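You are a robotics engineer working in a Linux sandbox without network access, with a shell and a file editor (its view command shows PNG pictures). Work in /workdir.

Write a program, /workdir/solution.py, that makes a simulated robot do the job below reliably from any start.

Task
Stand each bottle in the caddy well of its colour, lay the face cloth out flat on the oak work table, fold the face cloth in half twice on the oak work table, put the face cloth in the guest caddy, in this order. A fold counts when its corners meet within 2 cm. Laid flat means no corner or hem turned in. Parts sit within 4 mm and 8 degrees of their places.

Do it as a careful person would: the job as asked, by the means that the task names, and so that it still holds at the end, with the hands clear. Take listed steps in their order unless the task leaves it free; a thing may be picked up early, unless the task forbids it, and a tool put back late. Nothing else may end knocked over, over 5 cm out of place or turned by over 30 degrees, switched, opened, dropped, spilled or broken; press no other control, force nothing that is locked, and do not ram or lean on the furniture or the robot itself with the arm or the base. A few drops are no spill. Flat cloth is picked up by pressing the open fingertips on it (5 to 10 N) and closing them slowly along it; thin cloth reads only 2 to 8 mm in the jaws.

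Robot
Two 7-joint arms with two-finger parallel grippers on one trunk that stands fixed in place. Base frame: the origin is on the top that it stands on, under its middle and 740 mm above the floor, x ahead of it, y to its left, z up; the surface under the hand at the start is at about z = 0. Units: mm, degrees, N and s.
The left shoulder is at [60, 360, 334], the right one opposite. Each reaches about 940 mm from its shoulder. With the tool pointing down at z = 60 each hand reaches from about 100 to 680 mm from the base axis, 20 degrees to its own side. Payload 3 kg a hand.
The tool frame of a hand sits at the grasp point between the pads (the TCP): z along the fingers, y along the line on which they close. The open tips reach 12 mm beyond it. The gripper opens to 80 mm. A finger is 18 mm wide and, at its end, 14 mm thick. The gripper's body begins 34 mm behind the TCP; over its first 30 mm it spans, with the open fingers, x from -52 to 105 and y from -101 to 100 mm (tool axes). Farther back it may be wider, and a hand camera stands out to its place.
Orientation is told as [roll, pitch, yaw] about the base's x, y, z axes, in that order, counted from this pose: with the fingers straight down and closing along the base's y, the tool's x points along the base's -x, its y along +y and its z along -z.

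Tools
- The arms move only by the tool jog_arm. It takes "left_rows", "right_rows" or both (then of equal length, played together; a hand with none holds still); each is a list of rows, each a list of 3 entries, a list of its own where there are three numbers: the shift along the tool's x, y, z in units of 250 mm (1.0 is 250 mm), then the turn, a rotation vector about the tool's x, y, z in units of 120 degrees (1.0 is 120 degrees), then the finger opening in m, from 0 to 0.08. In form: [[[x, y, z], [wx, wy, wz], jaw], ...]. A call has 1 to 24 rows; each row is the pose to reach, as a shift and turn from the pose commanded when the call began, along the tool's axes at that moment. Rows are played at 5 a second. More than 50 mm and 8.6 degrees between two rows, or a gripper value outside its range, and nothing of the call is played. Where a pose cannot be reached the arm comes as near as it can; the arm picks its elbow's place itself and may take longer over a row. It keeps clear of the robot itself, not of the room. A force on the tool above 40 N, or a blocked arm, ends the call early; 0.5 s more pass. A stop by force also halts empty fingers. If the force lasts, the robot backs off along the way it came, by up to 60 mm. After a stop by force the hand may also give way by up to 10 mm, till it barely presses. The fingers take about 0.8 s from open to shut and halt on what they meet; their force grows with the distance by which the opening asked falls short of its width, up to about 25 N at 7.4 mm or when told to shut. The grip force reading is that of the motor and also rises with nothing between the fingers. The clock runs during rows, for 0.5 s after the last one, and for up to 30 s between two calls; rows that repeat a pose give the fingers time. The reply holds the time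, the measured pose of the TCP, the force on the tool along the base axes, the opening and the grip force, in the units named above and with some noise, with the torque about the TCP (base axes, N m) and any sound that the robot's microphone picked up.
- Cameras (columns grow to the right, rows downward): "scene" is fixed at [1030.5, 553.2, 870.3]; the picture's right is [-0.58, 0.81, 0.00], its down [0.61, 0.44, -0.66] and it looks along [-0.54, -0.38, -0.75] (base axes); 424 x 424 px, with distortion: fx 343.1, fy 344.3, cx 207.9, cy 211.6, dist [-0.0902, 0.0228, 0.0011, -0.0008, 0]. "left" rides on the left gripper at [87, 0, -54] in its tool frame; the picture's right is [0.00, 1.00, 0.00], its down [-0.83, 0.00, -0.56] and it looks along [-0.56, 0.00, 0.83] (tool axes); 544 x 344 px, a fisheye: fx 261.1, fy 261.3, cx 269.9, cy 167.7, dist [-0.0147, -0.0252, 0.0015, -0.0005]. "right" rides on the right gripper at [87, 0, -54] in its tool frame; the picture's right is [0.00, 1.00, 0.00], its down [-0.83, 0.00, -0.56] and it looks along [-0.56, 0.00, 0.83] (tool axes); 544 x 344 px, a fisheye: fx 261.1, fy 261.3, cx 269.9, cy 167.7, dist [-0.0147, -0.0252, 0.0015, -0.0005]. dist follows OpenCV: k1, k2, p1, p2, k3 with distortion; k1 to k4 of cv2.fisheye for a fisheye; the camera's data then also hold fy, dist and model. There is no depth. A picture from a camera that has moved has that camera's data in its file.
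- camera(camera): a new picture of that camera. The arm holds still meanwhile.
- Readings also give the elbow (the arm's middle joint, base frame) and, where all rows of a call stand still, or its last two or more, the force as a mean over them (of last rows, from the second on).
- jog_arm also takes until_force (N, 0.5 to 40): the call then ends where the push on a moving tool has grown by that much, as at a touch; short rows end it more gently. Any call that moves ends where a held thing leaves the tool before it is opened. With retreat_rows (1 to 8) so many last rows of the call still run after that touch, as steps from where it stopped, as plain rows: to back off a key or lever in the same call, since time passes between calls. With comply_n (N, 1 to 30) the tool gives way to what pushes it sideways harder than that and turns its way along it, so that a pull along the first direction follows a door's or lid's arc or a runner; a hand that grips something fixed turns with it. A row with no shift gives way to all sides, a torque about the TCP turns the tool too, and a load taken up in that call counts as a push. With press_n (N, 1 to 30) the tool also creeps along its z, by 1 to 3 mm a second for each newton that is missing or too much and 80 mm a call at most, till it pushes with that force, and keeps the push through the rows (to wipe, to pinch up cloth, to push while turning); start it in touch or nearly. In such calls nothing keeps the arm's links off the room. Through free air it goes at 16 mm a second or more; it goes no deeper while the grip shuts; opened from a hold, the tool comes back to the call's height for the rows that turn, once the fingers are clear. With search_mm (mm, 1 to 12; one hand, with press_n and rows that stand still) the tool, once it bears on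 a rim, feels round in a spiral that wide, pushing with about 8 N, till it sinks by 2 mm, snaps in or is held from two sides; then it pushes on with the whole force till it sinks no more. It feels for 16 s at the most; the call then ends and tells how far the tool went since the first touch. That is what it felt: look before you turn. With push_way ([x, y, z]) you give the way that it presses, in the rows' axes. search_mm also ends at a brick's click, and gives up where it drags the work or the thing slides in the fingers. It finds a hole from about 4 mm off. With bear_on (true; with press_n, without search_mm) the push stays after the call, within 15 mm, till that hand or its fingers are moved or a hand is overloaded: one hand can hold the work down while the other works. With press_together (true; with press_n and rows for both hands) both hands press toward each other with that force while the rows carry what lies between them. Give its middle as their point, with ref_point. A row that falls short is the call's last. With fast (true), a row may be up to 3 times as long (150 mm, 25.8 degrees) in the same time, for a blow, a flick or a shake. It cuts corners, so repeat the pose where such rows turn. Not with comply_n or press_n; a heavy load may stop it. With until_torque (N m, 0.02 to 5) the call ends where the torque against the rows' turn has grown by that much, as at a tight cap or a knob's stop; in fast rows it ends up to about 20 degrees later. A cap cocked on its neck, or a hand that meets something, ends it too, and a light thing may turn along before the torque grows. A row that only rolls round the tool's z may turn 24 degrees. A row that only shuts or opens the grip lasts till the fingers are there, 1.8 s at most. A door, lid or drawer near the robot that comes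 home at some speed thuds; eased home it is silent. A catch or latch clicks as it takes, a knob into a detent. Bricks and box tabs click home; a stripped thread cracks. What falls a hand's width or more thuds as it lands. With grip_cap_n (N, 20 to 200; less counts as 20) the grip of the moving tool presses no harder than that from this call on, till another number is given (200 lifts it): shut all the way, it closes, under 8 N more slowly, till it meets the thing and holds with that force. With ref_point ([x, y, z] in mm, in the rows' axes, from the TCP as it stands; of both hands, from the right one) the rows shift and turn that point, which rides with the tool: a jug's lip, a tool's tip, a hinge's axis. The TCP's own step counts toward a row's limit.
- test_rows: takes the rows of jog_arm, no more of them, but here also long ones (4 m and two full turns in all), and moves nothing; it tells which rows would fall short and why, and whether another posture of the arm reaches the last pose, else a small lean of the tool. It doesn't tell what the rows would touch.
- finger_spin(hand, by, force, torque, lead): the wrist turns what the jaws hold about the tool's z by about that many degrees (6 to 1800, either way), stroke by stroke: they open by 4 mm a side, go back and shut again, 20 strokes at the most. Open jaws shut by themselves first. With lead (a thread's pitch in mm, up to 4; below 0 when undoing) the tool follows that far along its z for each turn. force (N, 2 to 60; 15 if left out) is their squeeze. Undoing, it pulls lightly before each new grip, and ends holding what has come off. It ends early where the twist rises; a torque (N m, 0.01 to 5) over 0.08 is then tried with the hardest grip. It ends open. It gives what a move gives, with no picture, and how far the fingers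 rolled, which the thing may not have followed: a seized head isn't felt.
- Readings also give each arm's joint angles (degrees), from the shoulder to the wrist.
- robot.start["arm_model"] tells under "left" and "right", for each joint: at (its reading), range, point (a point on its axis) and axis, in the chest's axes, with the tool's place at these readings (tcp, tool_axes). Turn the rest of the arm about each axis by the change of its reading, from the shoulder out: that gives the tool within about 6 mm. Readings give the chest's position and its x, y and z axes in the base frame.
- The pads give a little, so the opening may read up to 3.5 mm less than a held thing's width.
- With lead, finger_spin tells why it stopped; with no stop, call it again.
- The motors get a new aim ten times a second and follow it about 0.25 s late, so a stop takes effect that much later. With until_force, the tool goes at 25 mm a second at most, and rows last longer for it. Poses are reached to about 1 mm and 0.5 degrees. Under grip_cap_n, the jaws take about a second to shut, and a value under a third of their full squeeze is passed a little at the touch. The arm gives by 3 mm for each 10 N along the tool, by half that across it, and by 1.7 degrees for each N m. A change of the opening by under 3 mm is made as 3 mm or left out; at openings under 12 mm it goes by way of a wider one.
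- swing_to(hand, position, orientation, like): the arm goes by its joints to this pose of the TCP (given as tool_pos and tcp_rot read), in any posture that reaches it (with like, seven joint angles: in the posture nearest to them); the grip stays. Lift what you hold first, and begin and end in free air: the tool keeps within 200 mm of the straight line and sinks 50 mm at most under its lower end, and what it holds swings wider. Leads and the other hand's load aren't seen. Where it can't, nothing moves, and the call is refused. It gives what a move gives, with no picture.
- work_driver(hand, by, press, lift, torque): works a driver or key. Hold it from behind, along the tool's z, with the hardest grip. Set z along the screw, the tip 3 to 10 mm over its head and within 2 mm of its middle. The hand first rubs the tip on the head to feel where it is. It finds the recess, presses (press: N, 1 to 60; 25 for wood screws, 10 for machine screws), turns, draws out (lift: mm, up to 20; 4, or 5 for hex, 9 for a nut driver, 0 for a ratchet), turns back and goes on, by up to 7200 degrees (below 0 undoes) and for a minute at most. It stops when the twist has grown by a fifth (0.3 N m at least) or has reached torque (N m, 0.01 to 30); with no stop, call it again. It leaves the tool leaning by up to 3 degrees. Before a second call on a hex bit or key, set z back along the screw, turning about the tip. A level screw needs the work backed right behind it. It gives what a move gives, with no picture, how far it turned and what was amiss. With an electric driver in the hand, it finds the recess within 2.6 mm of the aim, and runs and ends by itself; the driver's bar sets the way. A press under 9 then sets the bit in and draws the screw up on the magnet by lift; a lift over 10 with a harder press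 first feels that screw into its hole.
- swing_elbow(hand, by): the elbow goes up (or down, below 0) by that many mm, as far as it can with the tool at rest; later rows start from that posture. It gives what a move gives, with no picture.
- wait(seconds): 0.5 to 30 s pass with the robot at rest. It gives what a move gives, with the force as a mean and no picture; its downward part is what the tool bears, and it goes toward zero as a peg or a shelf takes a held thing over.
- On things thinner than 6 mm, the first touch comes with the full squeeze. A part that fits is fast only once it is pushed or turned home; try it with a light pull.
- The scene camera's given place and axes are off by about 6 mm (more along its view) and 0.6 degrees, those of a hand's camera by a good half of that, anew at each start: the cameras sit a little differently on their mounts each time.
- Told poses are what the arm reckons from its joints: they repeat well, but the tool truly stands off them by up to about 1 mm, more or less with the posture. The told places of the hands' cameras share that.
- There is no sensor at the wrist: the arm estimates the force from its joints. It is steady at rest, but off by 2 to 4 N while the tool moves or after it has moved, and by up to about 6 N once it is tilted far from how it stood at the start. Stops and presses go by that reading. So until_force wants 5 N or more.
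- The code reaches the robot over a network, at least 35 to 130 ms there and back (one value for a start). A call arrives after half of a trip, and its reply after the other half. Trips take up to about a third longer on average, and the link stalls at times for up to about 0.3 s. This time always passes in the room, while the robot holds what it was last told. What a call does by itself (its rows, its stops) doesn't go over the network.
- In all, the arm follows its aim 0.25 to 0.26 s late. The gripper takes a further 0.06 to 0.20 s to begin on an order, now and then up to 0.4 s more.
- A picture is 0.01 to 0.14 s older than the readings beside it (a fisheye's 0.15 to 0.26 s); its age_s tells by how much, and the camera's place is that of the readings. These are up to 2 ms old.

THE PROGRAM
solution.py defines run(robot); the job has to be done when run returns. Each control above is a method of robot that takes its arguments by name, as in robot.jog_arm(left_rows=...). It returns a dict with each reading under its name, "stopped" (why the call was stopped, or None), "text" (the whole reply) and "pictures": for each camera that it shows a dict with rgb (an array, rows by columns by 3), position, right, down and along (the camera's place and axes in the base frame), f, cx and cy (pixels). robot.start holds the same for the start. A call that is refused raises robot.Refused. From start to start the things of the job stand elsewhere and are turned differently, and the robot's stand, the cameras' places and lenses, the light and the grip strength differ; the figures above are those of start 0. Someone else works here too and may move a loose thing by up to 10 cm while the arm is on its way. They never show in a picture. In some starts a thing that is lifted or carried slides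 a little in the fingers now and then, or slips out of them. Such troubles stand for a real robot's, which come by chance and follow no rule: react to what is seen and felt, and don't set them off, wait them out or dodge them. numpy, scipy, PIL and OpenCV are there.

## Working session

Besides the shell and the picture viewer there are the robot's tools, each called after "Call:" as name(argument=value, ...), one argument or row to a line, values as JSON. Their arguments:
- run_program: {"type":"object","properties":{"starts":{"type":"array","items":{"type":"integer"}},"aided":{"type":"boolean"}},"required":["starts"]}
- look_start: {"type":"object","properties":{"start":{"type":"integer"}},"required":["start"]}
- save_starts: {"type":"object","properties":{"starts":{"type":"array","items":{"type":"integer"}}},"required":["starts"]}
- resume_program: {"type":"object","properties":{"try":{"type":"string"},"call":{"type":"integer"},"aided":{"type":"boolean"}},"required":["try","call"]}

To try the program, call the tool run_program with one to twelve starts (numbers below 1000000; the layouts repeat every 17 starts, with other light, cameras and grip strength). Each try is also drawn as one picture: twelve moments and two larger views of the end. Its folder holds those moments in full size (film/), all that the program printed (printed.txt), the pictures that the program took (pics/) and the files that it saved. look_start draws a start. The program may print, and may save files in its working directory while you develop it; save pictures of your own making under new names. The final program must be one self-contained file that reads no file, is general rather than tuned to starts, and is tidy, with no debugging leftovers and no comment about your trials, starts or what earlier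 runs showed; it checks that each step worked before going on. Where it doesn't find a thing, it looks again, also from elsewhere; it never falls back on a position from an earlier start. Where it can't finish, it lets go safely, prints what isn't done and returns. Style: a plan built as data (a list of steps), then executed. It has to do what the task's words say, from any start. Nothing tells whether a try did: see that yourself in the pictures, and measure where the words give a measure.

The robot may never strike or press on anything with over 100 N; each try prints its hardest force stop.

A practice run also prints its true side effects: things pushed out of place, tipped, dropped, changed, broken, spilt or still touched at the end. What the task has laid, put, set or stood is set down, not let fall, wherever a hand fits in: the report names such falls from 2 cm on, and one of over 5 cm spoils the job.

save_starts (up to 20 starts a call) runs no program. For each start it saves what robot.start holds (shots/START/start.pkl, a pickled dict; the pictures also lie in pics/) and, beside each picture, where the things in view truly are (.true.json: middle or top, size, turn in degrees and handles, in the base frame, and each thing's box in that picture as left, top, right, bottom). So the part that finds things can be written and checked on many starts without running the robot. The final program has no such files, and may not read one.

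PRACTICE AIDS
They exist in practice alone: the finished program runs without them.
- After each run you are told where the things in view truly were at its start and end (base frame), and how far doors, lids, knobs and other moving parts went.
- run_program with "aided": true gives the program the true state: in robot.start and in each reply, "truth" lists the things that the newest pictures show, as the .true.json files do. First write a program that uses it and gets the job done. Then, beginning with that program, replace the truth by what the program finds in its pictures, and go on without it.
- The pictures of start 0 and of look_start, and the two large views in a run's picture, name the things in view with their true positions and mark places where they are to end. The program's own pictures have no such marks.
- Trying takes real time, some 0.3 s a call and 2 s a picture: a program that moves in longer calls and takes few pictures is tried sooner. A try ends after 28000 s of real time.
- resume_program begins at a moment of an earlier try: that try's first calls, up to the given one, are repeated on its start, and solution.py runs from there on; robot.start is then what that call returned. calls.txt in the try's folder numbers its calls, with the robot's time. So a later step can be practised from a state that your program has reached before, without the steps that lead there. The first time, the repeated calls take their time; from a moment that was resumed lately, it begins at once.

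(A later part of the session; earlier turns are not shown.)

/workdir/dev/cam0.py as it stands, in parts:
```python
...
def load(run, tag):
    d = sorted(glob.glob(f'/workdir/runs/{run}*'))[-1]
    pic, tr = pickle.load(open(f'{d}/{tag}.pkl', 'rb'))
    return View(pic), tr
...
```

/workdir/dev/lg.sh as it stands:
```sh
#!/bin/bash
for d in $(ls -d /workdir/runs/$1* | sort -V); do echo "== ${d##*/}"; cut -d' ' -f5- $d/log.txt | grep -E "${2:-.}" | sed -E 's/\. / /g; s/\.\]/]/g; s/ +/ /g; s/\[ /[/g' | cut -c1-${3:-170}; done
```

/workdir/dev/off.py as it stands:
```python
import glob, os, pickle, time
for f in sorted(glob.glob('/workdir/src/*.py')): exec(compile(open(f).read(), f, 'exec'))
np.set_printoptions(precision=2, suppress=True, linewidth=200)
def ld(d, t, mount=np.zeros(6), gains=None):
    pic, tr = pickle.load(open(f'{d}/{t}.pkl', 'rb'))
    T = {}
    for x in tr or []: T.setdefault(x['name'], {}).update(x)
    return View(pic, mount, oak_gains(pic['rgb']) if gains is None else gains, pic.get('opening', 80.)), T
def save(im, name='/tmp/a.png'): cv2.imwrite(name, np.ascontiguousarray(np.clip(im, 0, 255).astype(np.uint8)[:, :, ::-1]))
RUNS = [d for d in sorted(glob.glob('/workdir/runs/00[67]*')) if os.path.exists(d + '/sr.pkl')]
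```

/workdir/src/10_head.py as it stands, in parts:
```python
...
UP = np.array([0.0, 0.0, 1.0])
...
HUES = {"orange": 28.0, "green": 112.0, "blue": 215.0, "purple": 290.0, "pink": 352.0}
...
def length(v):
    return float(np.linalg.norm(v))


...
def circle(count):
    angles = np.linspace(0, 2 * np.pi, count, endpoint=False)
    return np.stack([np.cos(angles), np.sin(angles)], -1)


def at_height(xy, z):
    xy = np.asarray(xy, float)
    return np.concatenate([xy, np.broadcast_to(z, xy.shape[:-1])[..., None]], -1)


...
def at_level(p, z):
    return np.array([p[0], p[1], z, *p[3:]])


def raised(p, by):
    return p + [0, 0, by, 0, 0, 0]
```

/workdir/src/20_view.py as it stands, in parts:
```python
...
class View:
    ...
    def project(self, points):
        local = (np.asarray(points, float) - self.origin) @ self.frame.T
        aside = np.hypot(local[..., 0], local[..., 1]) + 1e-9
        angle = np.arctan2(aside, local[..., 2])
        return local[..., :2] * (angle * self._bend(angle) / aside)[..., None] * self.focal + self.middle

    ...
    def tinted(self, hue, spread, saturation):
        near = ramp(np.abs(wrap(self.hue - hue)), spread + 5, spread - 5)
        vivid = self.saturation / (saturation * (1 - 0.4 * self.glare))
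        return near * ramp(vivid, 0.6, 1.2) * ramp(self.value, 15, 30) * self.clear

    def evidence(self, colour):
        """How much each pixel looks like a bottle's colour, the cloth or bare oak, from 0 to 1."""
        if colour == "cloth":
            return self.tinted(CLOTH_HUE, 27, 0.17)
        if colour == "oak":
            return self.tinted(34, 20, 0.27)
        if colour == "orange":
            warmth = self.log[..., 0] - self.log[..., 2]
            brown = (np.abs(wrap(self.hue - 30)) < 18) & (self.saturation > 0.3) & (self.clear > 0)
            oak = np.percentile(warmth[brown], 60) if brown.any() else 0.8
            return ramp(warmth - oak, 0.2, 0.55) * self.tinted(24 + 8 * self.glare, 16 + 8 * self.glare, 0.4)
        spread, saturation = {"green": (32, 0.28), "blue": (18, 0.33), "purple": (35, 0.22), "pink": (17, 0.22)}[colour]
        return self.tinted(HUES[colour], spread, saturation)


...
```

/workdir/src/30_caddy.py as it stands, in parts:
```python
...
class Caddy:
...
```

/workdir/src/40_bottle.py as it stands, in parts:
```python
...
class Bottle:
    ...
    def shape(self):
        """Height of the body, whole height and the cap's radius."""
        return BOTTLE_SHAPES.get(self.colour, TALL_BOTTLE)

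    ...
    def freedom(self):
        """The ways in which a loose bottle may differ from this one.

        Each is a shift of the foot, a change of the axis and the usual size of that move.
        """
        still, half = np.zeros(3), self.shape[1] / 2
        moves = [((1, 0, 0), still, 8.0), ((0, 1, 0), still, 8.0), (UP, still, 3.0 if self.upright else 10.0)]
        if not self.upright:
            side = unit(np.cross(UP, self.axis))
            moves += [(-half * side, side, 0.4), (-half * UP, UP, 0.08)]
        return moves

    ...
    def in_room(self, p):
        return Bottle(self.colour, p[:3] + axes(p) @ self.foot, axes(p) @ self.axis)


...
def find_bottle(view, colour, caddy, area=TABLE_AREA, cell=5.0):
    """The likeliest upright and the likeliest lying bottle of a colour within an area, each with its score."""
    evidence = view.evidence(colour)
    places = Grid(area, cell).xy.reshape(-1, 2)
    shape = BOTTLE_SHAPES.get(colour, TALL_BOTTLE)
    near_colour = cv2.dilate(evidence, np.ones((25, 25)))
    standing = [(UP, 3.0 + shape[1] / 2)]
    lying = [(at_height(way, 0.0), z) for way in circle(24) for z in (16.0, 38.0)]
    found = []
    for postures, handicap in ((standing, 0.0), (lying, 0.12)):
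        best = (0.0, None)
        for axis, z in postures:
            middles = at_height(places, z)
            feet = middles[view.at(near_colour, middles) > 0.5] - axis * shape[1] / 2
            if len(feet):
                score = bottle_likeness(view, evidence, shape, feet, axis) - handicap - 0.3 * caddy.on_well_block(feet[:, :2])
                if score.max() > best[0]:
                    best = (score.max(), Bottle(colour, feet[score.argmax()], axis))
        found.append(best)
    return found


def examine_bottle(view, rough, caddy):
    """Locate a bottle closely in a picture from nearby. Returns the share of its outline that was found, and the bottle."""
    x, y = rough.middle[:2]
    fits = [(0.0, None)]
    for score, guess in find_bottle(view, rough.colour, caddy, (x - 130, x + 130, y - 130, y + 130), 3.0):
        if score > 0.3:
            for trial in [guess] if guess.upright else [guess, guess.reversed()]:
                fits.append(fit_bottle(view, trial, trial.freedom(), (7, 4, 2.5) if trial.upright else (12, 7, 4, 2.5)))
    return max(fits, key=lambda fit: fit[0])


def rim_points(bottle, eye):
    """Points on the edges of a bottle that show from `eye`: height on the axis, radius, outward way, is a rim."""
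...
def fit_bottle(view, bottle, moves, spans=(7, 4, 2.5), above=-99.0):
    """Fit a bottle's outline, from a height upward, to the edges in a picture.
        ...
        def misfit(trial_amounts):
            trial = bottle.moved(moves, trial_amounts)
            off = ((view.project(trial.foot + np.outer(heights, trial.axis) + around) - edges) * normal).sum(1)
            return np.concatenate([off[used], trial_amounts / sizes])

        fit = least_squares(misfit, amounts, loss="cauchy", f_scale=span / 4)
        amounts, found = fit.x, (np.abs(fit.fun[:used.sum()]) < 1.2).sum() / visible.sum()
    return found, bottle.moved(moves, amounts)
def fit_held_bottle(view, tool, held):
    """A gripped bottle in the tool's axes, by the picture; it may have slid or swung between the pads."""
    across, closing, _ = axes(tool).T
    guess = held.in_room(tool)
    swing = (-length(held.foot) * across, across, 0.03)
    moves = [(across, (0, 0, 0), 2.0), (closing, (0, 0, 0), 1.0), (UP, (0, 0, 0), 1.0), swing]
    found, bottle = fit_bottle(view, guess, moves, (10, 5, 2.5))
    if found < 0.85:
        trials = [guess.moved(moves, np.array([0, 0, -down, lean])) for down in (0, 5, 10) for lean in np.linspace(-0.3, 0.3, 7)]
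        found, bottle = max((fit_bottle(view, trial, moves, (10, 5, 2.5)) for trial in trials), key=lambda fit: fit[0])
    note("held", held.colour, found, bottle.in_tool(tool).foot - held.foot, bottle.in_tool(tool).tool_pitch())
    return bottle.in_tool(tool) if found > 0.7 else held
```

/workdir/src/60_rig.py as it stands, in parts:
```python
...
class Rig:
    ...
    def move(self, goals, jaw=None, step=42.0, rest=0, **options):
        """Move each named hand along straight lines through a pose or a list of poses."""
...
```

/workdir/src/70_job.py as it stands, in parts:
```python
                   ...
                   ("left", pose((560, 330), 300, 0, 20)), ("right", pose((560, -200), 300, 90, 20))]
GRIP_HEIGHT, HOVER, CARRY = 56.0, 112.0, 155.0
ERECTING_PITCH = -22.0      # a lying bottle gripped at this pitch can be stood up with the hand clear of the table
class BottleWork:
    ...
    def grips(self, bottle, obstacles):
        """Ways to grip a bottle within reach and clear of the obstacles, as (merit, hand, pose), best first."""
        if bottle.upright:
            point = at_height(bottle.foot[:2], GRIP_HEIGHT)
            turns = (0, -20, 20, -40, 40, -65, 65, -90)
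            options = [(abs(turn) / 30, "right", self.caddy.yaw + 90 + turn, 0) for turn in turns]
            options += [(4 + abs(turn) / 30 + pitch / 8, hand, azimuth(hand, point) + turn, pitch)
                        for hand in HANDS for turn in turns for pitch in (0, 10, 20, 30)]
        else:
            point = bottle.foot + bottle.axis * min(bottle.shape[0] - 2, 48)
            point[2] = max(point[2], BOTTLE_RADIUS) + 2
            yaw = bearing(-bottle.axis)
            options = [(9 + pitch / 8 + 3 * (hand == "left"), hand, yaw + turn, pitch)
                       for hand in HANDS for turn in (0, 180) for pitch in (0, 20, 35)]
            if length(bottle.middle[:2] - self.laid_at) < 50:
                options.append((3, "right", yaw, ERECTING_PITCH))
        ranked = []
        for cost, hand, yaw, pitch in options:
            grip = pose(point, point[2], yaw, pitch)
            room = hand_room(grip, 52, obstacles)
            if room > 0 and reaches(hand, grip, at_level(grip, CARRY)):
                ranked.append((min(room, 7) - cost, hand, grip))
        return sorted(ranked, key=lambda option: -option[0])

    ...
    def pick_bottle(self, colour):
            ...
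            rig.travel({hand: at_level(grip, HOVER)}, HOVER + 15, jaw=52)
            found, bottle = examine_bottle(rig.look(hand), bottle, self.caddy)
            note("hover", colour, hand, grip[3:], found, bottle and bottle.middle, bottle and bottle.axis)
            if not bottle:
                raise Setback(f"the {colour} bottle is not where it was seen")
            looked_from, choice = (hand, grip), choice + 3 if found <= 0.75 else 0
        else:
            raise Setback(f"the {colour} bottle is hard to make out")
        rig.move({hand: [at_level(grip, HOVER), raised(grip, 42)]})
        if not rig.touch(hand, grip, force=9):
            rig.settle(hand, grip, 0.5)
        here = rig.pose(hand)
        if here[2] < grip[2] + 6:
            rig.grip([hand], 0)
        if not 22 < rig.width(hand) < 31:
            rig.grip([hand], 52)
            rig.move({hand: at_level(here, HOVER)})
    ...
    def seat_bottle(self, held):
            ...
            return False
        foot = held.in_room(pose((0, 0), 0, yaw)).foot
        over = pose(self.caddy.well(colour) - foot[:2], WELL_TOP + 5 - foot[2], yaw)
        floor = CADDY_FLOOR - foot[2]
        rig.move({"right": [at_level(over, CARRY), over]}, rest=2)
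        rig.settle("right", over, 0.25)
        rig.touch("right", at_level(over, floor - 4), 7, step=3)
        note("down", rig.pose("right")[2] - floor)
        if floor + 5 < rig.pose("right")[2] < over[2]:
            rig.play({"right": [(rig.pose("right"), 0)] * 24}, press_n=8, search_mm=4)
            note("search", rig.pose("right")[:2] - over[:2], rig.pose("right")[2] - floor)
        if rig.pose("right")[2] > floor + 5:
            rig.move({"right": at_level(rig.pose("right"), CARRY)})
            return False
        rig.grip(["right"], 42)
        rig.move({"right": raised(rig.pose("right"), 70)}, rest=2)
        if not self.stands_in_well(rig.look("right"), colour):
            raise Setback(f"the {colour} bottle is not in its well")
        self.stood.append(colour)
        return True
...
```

Call:
run_program(
  starts=[7,23,28,103,104,105],
  aided=true,
)

```text
start 7: the program ran to its end; ended at 251 s after 122 calls; force stops 0; side effects: none; picture: runs/017_start7/film.png
truly, at the start (base frame, mm): after sun bottle middle [313.0, 275.0, 44.0], turned -102.0 degrees; bath foam bottle middle [393.0, 155.0, 44.0], turned -93.0 degrees; hand wash bottle middle [385.0, 368.0, 39.0], turned 127.0 degrees; bath salts bottle middle [313.0, 155.0, 37.0], turned -75.0 degrees; shampoo bottle middle [353.0, 215.0, 44.0], turned -66.0 degrees; face cloth middle [338.0, -141.0, 12.0], its own corners [[389.0, -24.0, 3.0], [303.0, 26.0, 3.0], [252.0, -257.0, 10.0], [365.0, -306.0, 6.0]], 42% lying open; oak work table top [303.0, -100.0, 0.0], turned -90.0 degrees; guest caddy top [290.0, -425.0, 5.0], turned -90.0 degrees; toiletries tray middle [353.0, 215.0, 6.0], turned -90.0 degrees
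truly, at the end (base frame, mm): after sun bottle middle [452.0, -342.0, 44.0], turned -102.0 degrees; bath foam bottle middle [450.0, -385.0, 44.0], turned -95.0 degrees; hand wash bottle middle [450.0, -430.0, 44.0], turned 74.0 degrees; bath salts bottle middle [448.0, -473.0, 37.0], turned -77.0 degrees; shampoo bottle middle [446.0, -518.0, 44.0], turned -66.0 degrees; face cloth middle [338.0, -141.0, 12.0], its own corners [[389.0, -24.0, 3.0], [303.0, 26.0, 3.0], [252.0, -257.0, 10.0], [369.0, -306.0, 4.0]], 42% lying open; oak work table top [303.0, -100.0, 0.0], turned -90.0 degrees; guest caddy top [294.0, -425.0, 5.0], turned -92.0 degrees; guest caddy middle [331.0, -426.0, 14.0], turned -92.0 degrees; yellow t-shirt middle [591.0, -471.0, 32.0], its own corners (two of the hem, then the upper outer ends) [[512.0, -475.0, 1.0], [584.0, -467.0, 1.0], [640.0, -569.0, 1.0], [536.0, -394.0, 1.0]], the middle of its top edge [675.0, -493.0, 5.0], 20% lying open

start 23: the program ran to its end; ended at 299 s after 160 calls; force stops 0; side effects: none; picture: runs/017_start23/film.png
truly, at the start (base frame, mm): after sun bottle middle [363.0, 325.0, 44.0], turned -102.0 degrees; bath foam bottle middle [443.0, 205.0, 44.0], turned -93.0 degrees; hand wash bottle middle [492.0, 422.0, 39.0], turned -167.0 degrees; bath salts bottle middle [363.0, 205.0, 37.0], turned -75.0 degrees; shampoo bottle middle [403.0, 265.0, 44.0], turned -66.0 degrees; face cloth middle [376.0, -90.0, 12.0], its own corners [[428.0, 26.0, 3.0], [343.0, 78.0, 3.0], [289.0, -205.0, 10.0], [402.0, -256.0, 6.0]], 42% lying open; oak work table top [353.0, -50.0, 0.0], turned -90.0 degrees; guest caddy top [340.0, -375.0, 5.0], turned -90.0 degrees; toiletries tray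 middle [403.0, 265.0, 6.0], turned -90.0 degrees; guest caddy middle [378.0, -375.0, 14.0], turned -90.0 degrees
truly, at the end (base frame, mm): after sun bottle middle [496.0, -288.0, 44.0], turned -102.0 degrees; bath foam bottle middle [496.0, -332.0, 44.0], turned -93.0 degrees; hand wash bottle middle [496.0, -376.0, 44.0], turned 153.0 degrees; bath salts bottle middle [496.0, -420.0, 37.0], turned 128.0 degrees; shampoo bottle middle [496.0, -464.0, 44.0], turned -66.0 degrees; face cloth middle [376.0, -90.0, 12.0], its own corners [[428.0, 26.0, 3.0], [343.0, 78.0, 3.0], [289.0, -205.0, 10.0], [402.0, -256.0, 6.0]], 42% lying open; oak work table top [353.0, -50.0, 0.0], turned -90.0 degrees; guest caddy top [341.0, -375.0, 5.0], turned -90.0 degrees; guest caddy middle [378.0, -375.0, 14.0], turned -90.0 degrees; yellow t-shirt middle [641.0, -421.0, 32.0], its own corners (two of the hem, then the upper outer ends) [[562.0, -425.0, 1.0], [634.0, -417.0, 1.0], [690.0, -519.0, 1.0], [586.0, -344.0, 1.0]], the middle of its top edge [725.0, -443.0, 5.0], 20% lying open

start 28: the program ran to its end; ended at 214 s after 122 calls; force stops 0; side effects: none; picture: runs/017_start28/film.png
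truly, at the start (base frame, mm): after sun bottle middle [313.0, 375.0, 44.0], turned -102.0 degrees; bath foam bottle middle [393.0, 255.0, 44.0], turned -93.0 degrees; hand wash bottle middle [382.0, 469.0, 39.0], turned 18.0 degrees; bath salts bottle middle [313.0, 255.0, 37.0], turned -75.0 degrees; shampoo bottle middle [353.0, 315.0, 44.0], turned -66.0 degrees; face cloth middle [311.0, -40.0, 12.0], its own corners [[367.0, 74.0, 3.0], [284.0, 128.0, 3.0], [222.0, -153.0, 10.0], [330.0, -206.0, 8.0]], 42% lying open; oak work table top [303.0, 0.0, 0.0], turned -90.0 degrees; guest caddy top [291.0, -325.0, 5.0], turned -90.0 degrees; toiletries tray middle [353.0, 315.0, 6.0], turned -90.0 degrees
truly, at the end (base frame, mm): after sun bottle middle [446.0, -236.0, 44.0], turned -136.0 degrees; bath foam bottle middle [446.0, -281.0, 44.0], turned -93.0 degrees; hand wash bottle middle [446.0, -325.0, 44.0], turned -39.0 degrees; bath salts bottle middle [446.0, -367.0, 37.0], turned -75.0 degrees; shampoo bottle middle [447.0, -411.0, 44.0], turned -65.0 degrees; face cloth middle [311.0, -40.0, 12.0], its own corners [[367.0, 74.0, 3.0], [284.0, 128.0, 3.0], [222.0, -153.0, 10.0], [330.0, -206.0, 8.0]], 42% lying open; oak work table top [303.0, 0.0, 0.0], turned -90.0 degrees; guest caddy top [291.0, -325.0, 5.0], turned -90.0 degrees; guest caddy middle [328.0, -325.0, 14.0], turned -90.0 degrees; yellow t-shirt middle [591.0, -371.0, 32.0], its own corners (two of the hem, then the upper outer ends) [[512.0, -375.0, 1.0], [584.0, -367.0, 1.0], [640.0, -469.0, 1.0], [536.0, -294.0, 1.0]], the middle of its top edge [675.0, -393.0, 5.0], 20% lying open; toiletries tray middle [353.0, 315.0, 6.0], turned -90.0 degrees

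start 103: the program ran to its end; ended at 339 s after 183 calls; force stops 0; side effects: none; picture: runs/017_start103/film.png
truly, at the start (base frame, mm): after sun bottle middle [333.0, 292.0, 44.0], turned -104.0 degrees; bath foam bottle middle [408.0, 169.0, 44.0], turned -95.0 degrees; hand wash bottle middle [413.0, 289.0, 44.0], turned -86.0 degrees; bath salts bottle middle [328.0, 172.0, 37.0], turned -77.0 degrees; shampoo bottle middle [371.0, 231.0, 44.0], turned -68.0 degrees; face cloth middle [306.0, -154.0, 14.0], its own corners [[365.0, -41.0, 3.0], [281.0, 13.0, 3.0], [215.0, -264.0, 11.0], [313.0, -313.0, 35.0]], 41% lying open; oak work table top [303.0, -100.0, 0.0], turned -90.0 degrees; guest caddy top [291.0, -425.0, 5.0], turned -90.0 degrees; toiletries tray middle [371.0, 231.0, 6.0], turned -92.0 degrees; yellow t-shirt middle [591.0, -471.0, 32.0], its own corners (two of the hem, then the upper outer ends) [[512.0, -475.0, 1.0], [584.0, -467.0, 1.0], [640.0, -569.0, 1.0], [536.0, -394.0, 1.0]], the middle of its top edge [675.0, -493.0, 5.0], 20% lying open
truly, at the end (base frame, mm): after sun bottle middle [447.0, -338.0, 44.0], turned -104.0 degrees; bath foam bottle middle [446.0, -382.0, 44.0], turned 37.0 degrees; hand wash bottle middle [446.0, -426.0, 44.0], turned -159.0 degrees; bath salts bottle middle [446.0, -469.0, 37.0], turned -77.0 degrees; shampoo bottle middle [446.0, -514.0, 44.0], turned -68.0 degrees; face cloth middle [306.0, -154.0, 14.0], its own corners [[365.0, -41.0, 3.0], [281.0, 13.0, 3.0], [215.0, -264.0, 11.0], [313.0, -313.0, 35.0]], 41% lying open; oak work table top [303.0, -100.0, 0.0], turned -90.0 degrees; guest caddy top [291.0, -425.0, 5.0], turned -90.0 degrees; guest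 caddy middle [328.0, -425.0, 14.0], turned -90.0 degrees; yellow t-shirt middle [591.0, -471.0, 32.0], its own corners (two of the hem, then the upper outer ends) [[512.0, -475.0, 1.0], [584.0, -467.0, 1.0], [640.0, -569.0, 1.0], [536.0, -394.0, 1.0]], the middle of its top edge [675.0, -493.0, 5.0], 20% lying open

start 104: the program ran to its end; ended at 247 s after 134 calls; force stops 0; side effects: none; picture: runs/017_start104/film.png
truly, at the start (base frame, mm): after sun bottle middle [377.0, 324.0, 44.0], turned -103.0 degrees; bath foam bottle middle [455.0, 202.0, 44.0], turned -94.0 degrees; hand wash bottle middle [481.0, 394.0, 39.0], turned -160.0 degrees; bath salts bottle middle [375.0, 204.0, 37.0], turned -76.0 degrees; shampoo bottle middle [416.0, 263.0, 44.0], turned -67.0 degrees; face cloth middle [364.0, -104.0, 14.0], its own corners [[428.0, 6.0, 3.0], [347.0, 65.0, 3.0], [267.0, -209.0, 11.0], [363.0, -264.0, 36.0]], 42% lying open; oak work table top [353.0, -50.0, 0.0], turned -90.0 degrees; guest caddy top [341.0, -375.0, 5.0], turned -90.0 degrees; toiletries tray middle [416.0, 263.0, 6.0], turned -91.0 degrees
truly, at the end (base frame, mm): after sun bottle middle [496.0, -286.0, 44.0], turned -102.0 degrees; bath foam bottle middle [496.0, -331.0, 44.0], turned -96.0 degrees; hand wash bottle middle [496.0, -373.0, 44.0], turned 164.0 degrees; bath salts bottle middle [496.0, -417.0, 37.0], turned -76.0 degrees; shampoo bottle middle [496.0, -461.0, 44.0], turned -67.0 degrees; face cloth middle [364.0, -104.0, 14.0], its own corners [[428.0, 6.0, 3.0], [347.0, 65.0, 3.0], [267.0, -209.0, 11.0], [363.0, -264.0, 36.0]], 42% lying open; oak work table top [353.0, -50.0, 0.0], turned -90.0 degrees; guest caddy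 top [341.0, -375.0, 5.0], turned -90.0 degrees; guest caddy middle [378.0, -375.0, 14.0], turned -90.0 degrees; yellow t-shirt middle [641.0, -421.0, 32.0], its own corners (two of the hem, then the upper outer ends) [[562.0, -425.0, 1.0], [634.0, -417.0, 1.0], [690.0, -519.0, 1.0], [586.0, -344.0, 1.0]], the middle of its top edge [725.0, -443.0, 5.0], 20% lying open

start 105: the program crashed; ended at 238 s after 150 calls; force stops 0; side effects: none; picture: runs/017_start105/film.png
truly, at the start (base frame, mm): after sun bottle middle [311.0, 320.0, 44.0], turned -100.0 degrees; bath foam bottle middle [396.0, 204.0, 44.0], turned -91.0 degrees; hand wash bottle middle [405.0, 411.0, 39.0], turned -153.0 degrees; bath salts bottle middle [316.0, 200.0, 37.0], turned -73.0 degrees; shampoo bottle middle [354.0, 262.0, 44.0], turned -64.0 degrees; face cloth middle [315.0, -39.0, 12.0], its own corners [[377.0, 72.0, 3.0], [297.0, 131.0, 3.0], [218.0, -146.0, 10.0], [332.0, -209.0, 3.0]], 42% lying open; oak work table top [303.0, -50.0, 0.0], turned -90.0 degrees; guest caddy top [291.0, -375.0, 5.0], turned -90.0 degrees; toiletries tray middle [354.0, 262.0, 6.0], turned -88.0 degrees; case ring middle [587.0, -90.0, -170.0], turned -90.0 degrees
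truly, at the end (base frame, mm): after sun bottle middle [311.0, 320.0, 44.0], turned -100.0 degrees; bath foam bottle middle [396.0, 204.0, 44.0], turned -91.0 degrees; hand wash bottle middle [405.0, 411.0, 39.0], turned -153.0 degrees; bath salts bottle middle [445.0, -392.0, 60.0], turned -73.0 degrees; shampoo bottle middle [354.0, 262.0, 44.0], turned -64.0 degrees; face cloth middle [315.0, -39.0, 12.0], its own corners [[377.0, 72.0, 3.0], [297.0, 131.0, 3.0], [218.0, -146.0, 10.0], [332.0, -209.0, 3.0]], 42% lying open; oak work table top [303.0, -50.0, 0.0], turned -90.0 degrees; guest caddy top [291.0, -375.0, 5.0], turned -90.0 degrees; guest caddy middle [328.0, -375.0, 14.0], turned -90.0 degrees; yellow t-shirt middle [591.0, -421.0, 32.0], its own corners (two of the hem, then the upper outer ends) [[512.0, -425.0, 1.0], [584.0, -417.0, 1.0], [640.0, -519.0, 1.0], [536.0, -344.0, 1.0]], the middle of its top edge [675.0, -443.0, 5.0], 20% lying open; clock dial tray middle [503.0, -440.0, -180.0], turned -90.0 degrees; tide dial middle [587.0, -490.0, -168.0], turned -102.0 degrees; clock case tray middle [503.0, -140.0, -180.0], turned -90.0 degrees; case ring middle [587.0, -90.0, -170.0], turned -90.0 degrees
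Traceback (most recent call last):
  File "solution.py", line 961, in run
    job.stand_a_bottle()
    ~~~~~~~~~~~~~~~~~~^^
  File "solution.py", line 906, in stand_a_bottle
    raise Failure("a bottle could not be stood in its well")
<run_path>.Failure: a bottle could not be stood in its well
```

```bash
cd /workdir; dev/lg.sh 017_start105 "hover|held|well|down|search|stands|SETB|caddy|!" 150 | head -32; dev/lg.sh 017_start7 "calib|held|well|down|search|stands|SETB|caddy|!" 130 | grep -v "first touch" | head -40;  dev/lg.sh "017_start[12][0238]*" "SETB|set down|search |left the" 100
```

```text
== 017_start105
hover pink right [0 0 90] 0.97 [315.58 200.17 37.35] [0 0 1] TRUE [316.0, 200.0] 5.0 tilt 0
held pink 0.91 [2.35 0.25 -4.76] 4.77 TRUE [443.0, -379.0] 104.0 tilt 0
well pink [0.04 0.24] TRUE [443.0, -379.0] 104.0 tilt 0
SETBACK induced 
hover pink right [0 0 90] 0.66 [439.54 -371.73 33.36] [0 0 1] TRUE [445.0, -392.0] 28.0 tilt 0
hover pink right [0 0 50] 0.56 [446.23 -389.91 66.49] [-0.74 -0.6 0.3 ] TRUE [445.0, -392.0] 28.0 tilt 0
hover pink right [0 0 38.92] 0.62 [453.65 -384.08 71.64] [-0.63 -0.6 0.49] TRUE [445.0, -392.0] 28.0 tilt 0
hover pink right [0 0 43.69] 0.59 [449.39 -386.81 73.58] [-0.57 -0.64 0.52] TRUE [445.0, -392.0] 28.0 tilt 0
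hover pink right [0 0 48.39] 0.65 [452.29 -383.27 71.25] [-0.52 -0.69 0.51] TRUE [445.0, -392.0] 28.0 tilt 0
hover pink right [0 0 52.98] 0.47 [462.7 -357.2 34.36] [-0.74 -0.67 0.06] TRUE [445.0, -392.0] 28.0 tilt 0
SETBACK the pink bottle is hard to make out 
hover pink right [0 0 90] 0.66 [439.89 -371.96 33.37] [0 0 1] TRUE [445.0, -392.0] 28.0 tilt 0
hover pink right [0 0 50] 0.56 [451.08 -387.4 58.45] [-0.76 -0.63 0.17] TRUE [445.0, -392.0] 28.0 tilt 0
hover pink right [0 0 39.93] 0.7 [451.68 -385.53 73.02] [-0.61 -0.6 0.52] TRUE [445.0, -392.0] 28.0 tilt 0
hover pink right [0 0 44.52] 0.51 [453.56 -379.59 60.51] [-0.73 -0.6 0.34] TRUE [445.0, -392.0] 28.0 tilt 0
hover pink right [0 0 39.31] 0.6 [445.5 -390.53 66.75] [-0.76 -0.61 0.24] TRUE [445.0, -392.0] 28.0 tilt 0
hover pink right [0 0 38.77] 0.65 [454.02 -383.62 71.31] [-0.65 -0.6 0.48] TRUE [445.0, -392.0] 28.0 tilt 0
SETBACK the pink bottle is hard to make out 
hover pink right [0 0 90] 0.65 [440.06 -372.12 32.99] [0 0 1] TRUE [445.0, -392.0] 28.0 tilt 0
hover pink right [0 0 50] 0.52 [445.74 -389.86 67.15] [-0.73 -0.61 0.31] TRUE [445.0, -392.0] 28.0 tilt 0
hover pink right [0 0 39.69] 0.66 [452.89 -384.66 71.91] [-0.63 -0.6 0.49] TRUE [445.0, -392.0] 28.0 tilt 0
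hover pink right [0 0 43.77] 0.57 [450.41 -385.86 74.3 ] [-0.56 -0.63 0.54] TRUE [445.0, -392.0] 28.0 tilt 0
hover pink right [0 0 48.53] 0.41 [455.72 -376.42 59.08] [-0.68 -0.63 0.37] TRUE [445.0, -392.0] 28.0 tilt 0
hover pink right [0 0 42.89] 0.55 [451.81 -386.87 55.12] [0.82 0.57 -0.02] TRUE [445.0, -392.0] 28.0 tilt 0
SETBACK the pink bottle is hard to make out 
hover pink right [0 0 90] 0.65 [439.42 -371.62 32.31] [0 0 1] TRUE [445.0, -392.0] 28.0 tilt 0
hover pink right [0 0 50] 0.52 [446.3 -389.91 66.84] [-0.75 -0.6 0.29] TRUE [445.0, -392.0] 28.0 tilt 0
hover pink right [0 0 38.7] 0.6 [453.37 -384.76 71.84] [-0.65 -0.59 0.48] TRUE [445.0, -392.0] 28.0 tilt 0
hover pink right [0 0 42.19] 0.54 [448.45 -384.41 63.73] [-0.76 -0.57 0.31] TRUE [445.0, -392.0] 28.0 tilt 0
hover pink right [0 0 36.64] 0.65 [443.45 -392.11 69.36] [-0.79 -0.58 0.21] TRUE [445.0, -392.0] 28.0 tilt 0
hover pink right [0 0 36.34] 0.7 [454.23 -384.84 71.73] [-0.66 -0.58 0.48] TRUE [445.0, -392.0] 28.0 tilt 0
== 017_start7
calib [1.2 -4.07 -0.86 0.04 -0.43 -0.25] Caddy(middle=array([445.69, -424.86]), yaw=np.float64(0.012774890590388627), colours=['pu
held pink 0.93 [2.22 -0.27 -4.13] -0.22 TRUE [443.0, -429.0] 107.0 tilt 0
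well pink [0.05 -0.17] TRUE [443.0, -429.0] 107.0 tilt 0
down 3.35 
stands pink 0.92 [-0.2 1.88 0 ] 0.38 TRUE [446.0, -468.0] 5.0 tilt 0
held blue 1.0 [-0.98 0.51 -0.72] 0.71 TRUE [444.0, -342.0] 104.0 tilt 0
well blue [-0.2 0.5] TRUE [444.0, -342.0] 104.0 tilt 0
down 21.38 
search [-0.14 1.25] -0.62 
stands blue 0.95 [-0.14 -1.48 0 ] 0.73 TRUE [446.0, -382.0] 5.0 tilt 0
held purple 0.96 [-0.65 0.61 0.11] 0.08 TRUE [443.0, -474.0] 105.0 tilt 0
well purple [-0.58 -1.69] TRUE [443.0, -474.0] 105.0 tilt 0
down 20.8 
search [0.01 -0.73] -1.4 
stands purple 0.9 [0.57 -3.44 0 ] 0.79 TRUE [446.0, -518.0] 5.0 tilt 0
held orange 1.0 [-0.51 0.18 0.06] 0.55 TRUE [446.0, -298.0] 102.0 tilt 0
well orange [6.37 -2.57] TRUE [446.0, -298.0] 102.0 tilt 0
down 0.97 
stands orange 0.88 [0.34 -0.75 0 ] 0.72 TRUE [452.0, -341.0] 5.0 tilt 0
set down green [510 -174 55.11 0 9.8 -49.88] TRUE [385.0, 371.0] 0.0 tilt 0
held green 1.0 [-0.3 0.23 -0.13] 0.31 TRUE [451.0, -391.0] 99.0 tilt 0
well green [-2.15 -0.31] TRUE [451.0, -391.0] 99.0 tilt 0
down 19.57 
search [0.49 0.55] -1.93 
stands green 0.9 [0.1 -1.45 0 ] 0.89 TRUE [450.0, -430.0] 5.0 tilt 0
caddy [-2.61 -0.61] -1.49 
== 017_start23
set down pink [558 48 46.53 0 4.63 39.33] TRUE [496.0, -379.0] 103.0 tilt 0
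set down pink [558 48 53.14 0 14.67 39.33] TRUE [495.0, -379.0] 99.0 tilt 0
set down pink [558 48 54.26 0 14.14 39.33] TRUE [496.0, -378.0] 99.0 tilt 1
search [0.73 0.39] -0.46 
set down green [558 48 58.3 0 0.1 -32.07] TRUE [492.0, 419.0] 0.0 tilt 0
== 017_start28
set down green [558 48 59.33 0 -0.1 -32.07] TRUE [382.0, 469.0] 0.0 tilt 0
set down orange [558 48 54.42 0 20 -32.07] TRUE [313.0, 375.0] 5.0 tilt 0
== 017_start103
SETBACK induced 
set down blue [558 48 19.83 0 -0.2 204.3 ] TRUE [469.0, -43.0] -6.0 tilt 90
SETBACK induced 
set down green [522 -102 18.41 0 0.2 14.18] TRUE [435.0, 57.0] -3.0 tilt 90
set down green [522 -102 47.61 0 68.2 194.18] TRUE [511.0, -102.0] -1.0 tilt 90
set down blue [558 48 19.4 0 0.1 -155.65] TRUE [551.0, 35.0] -3.0 tilt 90
set down blue [558 48 48.13 0 68.3 204.33] TRUE [551.0, 38.0] -3.0 tilt 90
== 017_start104
SETBACK induced 
SETBACK induced 
set down green [558 48 61.39 0 -0.2 -32.07] TRUE [481.0, 394.0] 0.0 tilt 0
== 017_start105
SETBACK induced 
SETBACK the pink bottle is hard to make out 
SETBACK the pink bottle is hard to make out 
SETBACK the pink bottle is hard to make out 
SETBACK the pink bottle is hard to make out 
SETBACK the pink bottle is hard to make out 
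SETBACK the pink bottle is hard to make out 
SETBACK the pink bottle is hard to make out 
SETBACK the pink bottle is hard to make out 
SETBACK the pink bottle is hard to make out 
```

```bash
cd /workdir; grep -h "held pink" runs/017*/log.txt | cut -c1-80; python3 - <<'E'
exec(open('dev/off.py').read())
import re
rows=[]
for s in (105,23,7):
    d=f'runs/017_start{s}'; n=int(re.search(r' p(\d+)\] held pink',open(d+'/log.txt').read()).group(1))
    pic,_=pickle.load(open(f'{d}/p{n:03d}.pkl','rb'))
    v,T=ld(d,f'p{n:03d}',pic['mount'],pic['gains'])
    im=cv2.resize(pic['rgb'][120:330,190:350],None,fx=2.5,fy=2.5,interpolation=cv2.INTER_CUBIC)
    b=Bottle('pink',np.array([0,0,51.]),-UP).in_room(pic['pose'])
    h,r,o,_=rim_points(b,v.origin)
    for p in v.project(b.foot+np.outer(h,b.axis)+o*r[:,None]): cv2.circle(im,tuple(((p-[190,120]+0.5)*2.5).astype(int)),1,(0,255,255),-1)
    rows.append(im)
save(np.hstack(rows))
E
```

```text
[40s w77 c20 p8] held pink 0.96 [-0.27 -0.24 -1.13] 0.89 TRUE [445.0, -429.0] 10
[40s w77 c19 p8] held pink 1.0 [ 1.38  0.11 -3.17] 3.61 TRUE [496.0, -378.0] 102
[43s w83 c22 p8] held pink 0.91 [ 2.35  0.25 -4.76] 4.77 TRUE [443.0, -379.0] 10
[43s w80 c22 p8] held pink 0.92 [ 2.91  0.27 -5.71] 5.0 TRUE [496.0, -379.0] 100
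[45s w85 c24 p9] held pink 0.92 [ 0.1  -0.02  0.11] 4.63 TRUE [496.0, -379.0] 10
[74s w137 c38 p12] held pink 0.85 [-1.64 -0.13 -1.78] 14.44 TRUE [495.0, -379.0]
[76s w142 c40 p13] held pink 0.79 [ 0.13  0.01 -0.35] 14.67 TRUE [495.0, -379.0]
[104s w192 c53 p16] held pink 0.83 [-0.69 -0.41 -2.71] 5.0 TRUE [495.0, -379.0] 
[107s w197 c55 p17] held pink 0.81 [-2.21  0.02  2.03] 14.14 TRUE [496.0, -378.0
[135s w241 c68 p20] held pink 0.88 [-0.59  0.07 -1.08] 3.09 TRUE [497.0, -379.0]
[41s w79 c21 p8] held pink 0.95 [ 1.83  0.19 -3.34] 3.78 TRUE [448.0, -328.0] 10
[59s w112 c28 p10] held pink 0.93 [ 2.22 -0.27 -4.13] -0.22 TRUE [443.0, -429.0]
```

View /tmp/a.png

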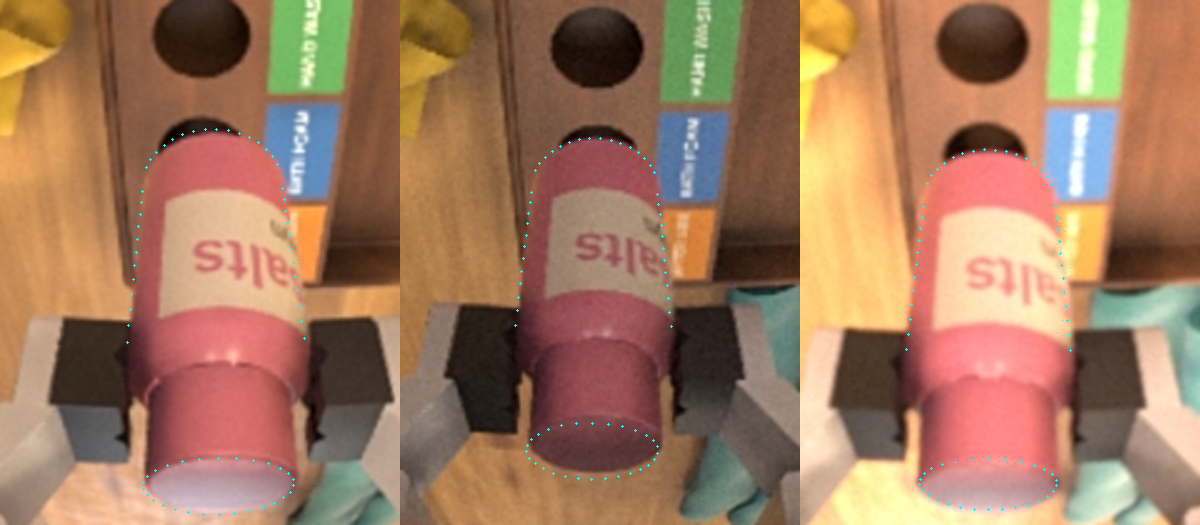

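```bash
cd /workdir; python3 - <<'E'
s=open('src/40_bottle.py').read()
s=s.replace('''            return np.concatenate([off[used], trial_amounts / sizes])

        fit = least_squares(misfit, amounts, loss="cauchy", f_scale=span / 4)
        amounts, found = fit.x, (np.abs(fit.fun[:used.sum()]) < 1.2).sum() / visible.sum()''','''            return np.concatenate([span / 3 * np.arctan(off[used] * 3 / span), 2 * trial_amounts / sizes])

        fit = least_squares(misfit, amounts)
        amounts, found = fit.x, (np.abs(fit.fun[:used.sum()]) < 0.8).sum() / visible.sum()''')
s=s.replace('''(UP, still, 3.0 if self.upright else 10.0)''','''(UP, still, 2.5 if self.upright else 10.0)''')
s=s.replace('''    standing = [(UP, 3.0 + shape[1] / 2)]
''','''    standing, standing_high = ([(UP, z + shape[1] / 2)] for z in (3.0, 26.0))
''').replace("((standing, 0.0), (lying, 0.12))","((standing, 0.0), (standing_high, 0.1), (lying, 0.12))")
s=s.replace('"""The likeliest upright and the likeliest lying bottle of a colour within an area, each with its score."""','"""The likeliest bottle of a colour within an area, with its score: one on the table, one on a thing, one lying."""')
s=s.replace('''    swing = (-length(held.foot) * across, across, 0.03)
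    moves = [(across, (0, 0, 0), 2.0), (closing, (0, 0, 0), 1.0), (UP, (0, 0, 0), 1.0), swing]''','''    swing = (-length(held.foot) * across, across, 0.02)
    moves = [(across, (0, 0, 0), 3.0), (closing, (0, 0, 0), 1.0), (UP, (0, 0, 0), 0.3), swing]''')
s=s.replace("if found < 0.85:","if found < 0.7:").replace("if found > 0.7 else held","if found >= 0.7 else held")
s=s.replace('''    fits = [(0.0, None)]
''','''    fits = [(0.0, 0.0, None)]
''').replace('''                fits.append(fit_bottle(view, trial, trial.freedom(), (7, 4, 2.5) if trial.upright else (12, 7, 4, 2.5)))
    return max(fits, key=lambda fit: fit[0])''','''                found, bottle = fit_bottle(view, trial, trial.freedom(), (7, 4, 2.5) if trial.upright else (12, 7, 4, 2.5))
                fits.append((found + 0.2 * score, found, bottle))
    return max(fits, key=lambda fit: fit[0])[1:]''')
open('src/40_bottle.py','w').write(s)
s=open('src/20_view.py').read()
s=s.replace("self.tinted(34, 20, 0.27)","self.tinted(34 + 10 * self.glare, 20 + 10 * self.glare, 0.27)")
open('src/20_view.py','w').write(s)
s=open('src/70_job.py').read()
s=s.replace("56.0, 112.0, 155.0","56.0, 122.0, 155.0").replace("at_height(bottle.foot[:2], GRIP_HEIGHT)","at_height(bottle.foot[:2], max(GRIP_HEIGHT, bottle.foot[2] + 48))")
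s=s.replace("if floor + 5 < rig","if floor + 12 < rig").replace('[2] > floor + 5:','[2] > floor + 12:')
s=s.replace("rig.move({hand: [at_level(grip, HOVER), raised(grip, 42)]})","rig.move({hand: [at_level(grip, HOVER), raised(grip, 40)]})")
open('src/70_job.py','w').write(s)
E
cat > dev/t4.py <<'E'
exec(open('/workdir/dev/off.py').read())
import re
def note(*a): print('   ',*[np.round(x,2) if not isinstance(x,str) else x for x in a[1:]],end='')
NM = dict(orange='after sun', blue='bath foam', green='hand wash', pink='bath salts', purple='shampoo')
R=[]
for d in sorted(glob.glob('/workdir/runs/017*')):
    L=open(d+'/log.txt').read()
    m=re.search(r'middle=array\(\[ *([-\d.]+), *([-\d.]+)',L); c=Caddy(np.array([float(m[1]),float(m[2])]),0.,list(HUES))
    print('\n',d[-8:])
    seen=0
    for n,kind,col in re.findall(r' p(\d+)\] (held|hover) (\w+)',L):
        pic,_=pickle.load(open(f'{d}/p{int(n):03d}.pkl','rb')); v,T=ld(d,f'p{int(n):03d}',pic['mount'],pic['gains']); t=T[NM[col]+' bottle']
        if kind=='held':
            fit_held_bottle(v,pic['pose'],Bottle(col,np.array([0,0,pic['pose'][2]-t['foot_top_z'][0]]),-UP))
        else:
            seen+=1
            if '105' in d and seen>5: break
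            f,b=examine_bottle(v,Bottle(col,np.array(t['centre']),UP),c); e=b.middle-t['centre']; R.append((f,length(e[:2])))
            if f<0.82 or length(e)>4 or t['tilt']>10 or not b.upright: print('\n  hover',n,col,round(f,2),e,b.axis,t['tilt'],t['foot_top_z'])
print(np.percentile(R,[0,10,50,90,100],axis=0))
E
python3 dev/t4.py | sed -E 's/ +/ /g'
```

```text
 start103
 pink 0.96 [-0.77 -0.23 -0.02] 0.14
 hover 12 blue 0.84 [ 1.08 -1.21 1.29] [ 0.68 -0.73 0.06] 90 [-6.0, 34.0]

 hover 13 blue 0.89 [ 1.67 -0.97 2.53] [ 0.7 -0.71 0.06] 90 [-6.0, 34.0]
 purple 0.97 [-0.36 0.17 0. ] 0.06 orange 1.0 [ 0.05 -0.08 0. ] -0.01
 hover 22 green 0.95 [-0. 2.28 -2.37] [0.22 0.98 0.02] 90 [-3.0, 32.0]

 hover 23 green 0.96 [-0.18 0.79 -1.69] [0.22 0.97 0.01] 90 [-3.0, 32.0]

 hover 24 green 0.99 [ 0.78 0.1 -0.04] [0.97 0.25 0.03] 90 [-1.0, 30.0]
 green 0.9 [ 0.56 -0.82 0.01] -0.08
 hover 28 blue 0.98 [1.8 0.74 0.49] [0.9 0.43 0.05] 90 [-3.0, 31.0]

 hover 29 blue 0.95 [1.74 0.61 0.93] [0.91 0.41 0.04] 90 [-3.0, 31.0]
 blue 0.94 [ 2.05 -0.25 0.02] -0.04
 start104
 pink 0.9 [-0.8 -0.03 -0.03] 0.09 blue 0.97 [ 0.13 -0.28 -0.01] 0.08 purple 0.86 [ 0.03 -0.26 -0.02] 0.05
 hover 20 orange 0.81 [ 0.51 -0.99 1.22] [0. 0. 1.] 0 [0.0, 78.0]
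 orange 0.97 [-1.08 -0.45 -0.02] 0.22
 hover 23 green 0.63 [-0.07 -0.13 2.49] [0. 0. 1.] 0 [0.0, 78.0]

 hover 24 green 0.38 [-15.58 -2.13 3.34] [0. 0. 1.] 0 [0.0, 78.0]

 hover 25 green 0.78 [-0.62 -0.03 -1.34] [0. 0. 1.] 0 [0.0, 78.0]
 green 0.9 [ 0.36 -0.11 -0.01] 0.02
 start105
 pink 0.91 [-0.38 0.43 -0. ] 0.33
 hover 11 pink 0.66 [-0.95 0.31 -0.11] [0. 0. 1.] 0 [28.0, 92.0]

 hover 12 pink 0.65 [-0.39 0.88 -0.39] [0. 0. 1.] 0 [28.0, 92.0]

 hover 13 pink 0.66 [-0.92 0.64 -0.21] [0. 0. 1.] 0 [28.0, 92.0]

 _start23
 pink 0.88 [-0.38 0.31 0.02] 0.72 pink 0.9 [-0.16 0.33 0.02] 0.66 pink 0.78 [-1.09 0.18 0. ] 0.4 pink 0.9 [-1.03 0.2 0.03] 0.73 pink 0.81 [-1.93 -0.15 -0.01] 0.59 pink 0.9 [-1.66 -0.03 -0.03] 0.37 pink 0.84 [-1.12 0.12 -0.02] 0.29 blue 0.96 [-0.76 0.11 -0.01] 0.14 purple 0.89 [-0.19 0.15 -0.01] 0.07 orange 1.0 [ 0.14 -0.07 -0.01] 0.02 green 1.0 [ 0.14 0.86 -0. ] 0.04
 _start28
 pink 0.89 [-0.57 0.05 -0.04] -0.09 blue 1.0 [-1.28 0.08 -0.02] 0.18 purple 0.96 [-1.33 0.3 -0.01] 0.21 green 0.97 [-0.02 0.12 -0.01] 0.08
 hover 20 orange 0.94 [ 2.87 0.74 -3.44] [0. 0. 1.] 0 [5.0, 83.0]
 orange 0.94 [ 0.26 0.42 -0. ] 0.03
 7_start7
 pink 0.91 [ 0.46 -0.17 -0.06] -0.52 blue 1.0 [-0.25 0.48 -0. ] 0.04 purple 0.88 [0.44 0.47 0.01] -0.04 orange 1.0 [-1.64 0.13 -0.02] 0.21 green 1.0 [1.36 0.27 0.01] -0.18[[ 0.38 0.15]
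 [ 0.78 0.49]
 [ 0.91 1.11]
 [ 0.97 2.51]
 [ 1. 15.72]]
```

```bash
cd /workdir; python3 - <<'E'
exec(open('dev/off.py').read())
rows=[]
for d,n,col,nm in (('runs/017_start104',23,'green','hand wash'),('runs/017_start104',24,'green','hand wash'),('runs/017_start105',11,'pink','bath salts')):
    pic,_=pickle.load(open(f'{d}/p{n:03d}.pkl','rb'))
    v,T=ld(d,f'p{n:03d}',pic['mount'],pic['gains']); t=T[nm+' bottle']
    f,b=examine_bottle(v,Bottle(col,np.array(t['centre']),UP),Caddy(np.array([446,-375.]),0,list(HUES)))
    c=(v.project(np.array(t['centre']))-[70,80]).astype(int).clip(0,[400,184])
    im=cv2.resize(pic['rgb'][c[1]:c[1]+160,c[0]:c[0]+140],None,fx=2.8,fy=2.8,interpolation=cv2.INTER_CUBIC)
    e=cv2.resize((v.evidence(col)*255).astype(np.uint8)[c[1]:c[1]+160,c[0]:c[0]+140],im.shape[1::-1])
    h,r,o,_=rim_points(b,v.origin)
    for p in v.project(b.foot+np.outer(h,b.axis)+o*r[:,None]): cv2.circle(im,tuple(((p-c+0.5)*2.8).astype(int)),1,(0,255,255),-1)
    rows.append(np.vstack([im,cv2.resize(np.dstack([e]*3),(im.shape[1],220))]))
save(np.hstack(rows))
E
```

```text
(no output)
```

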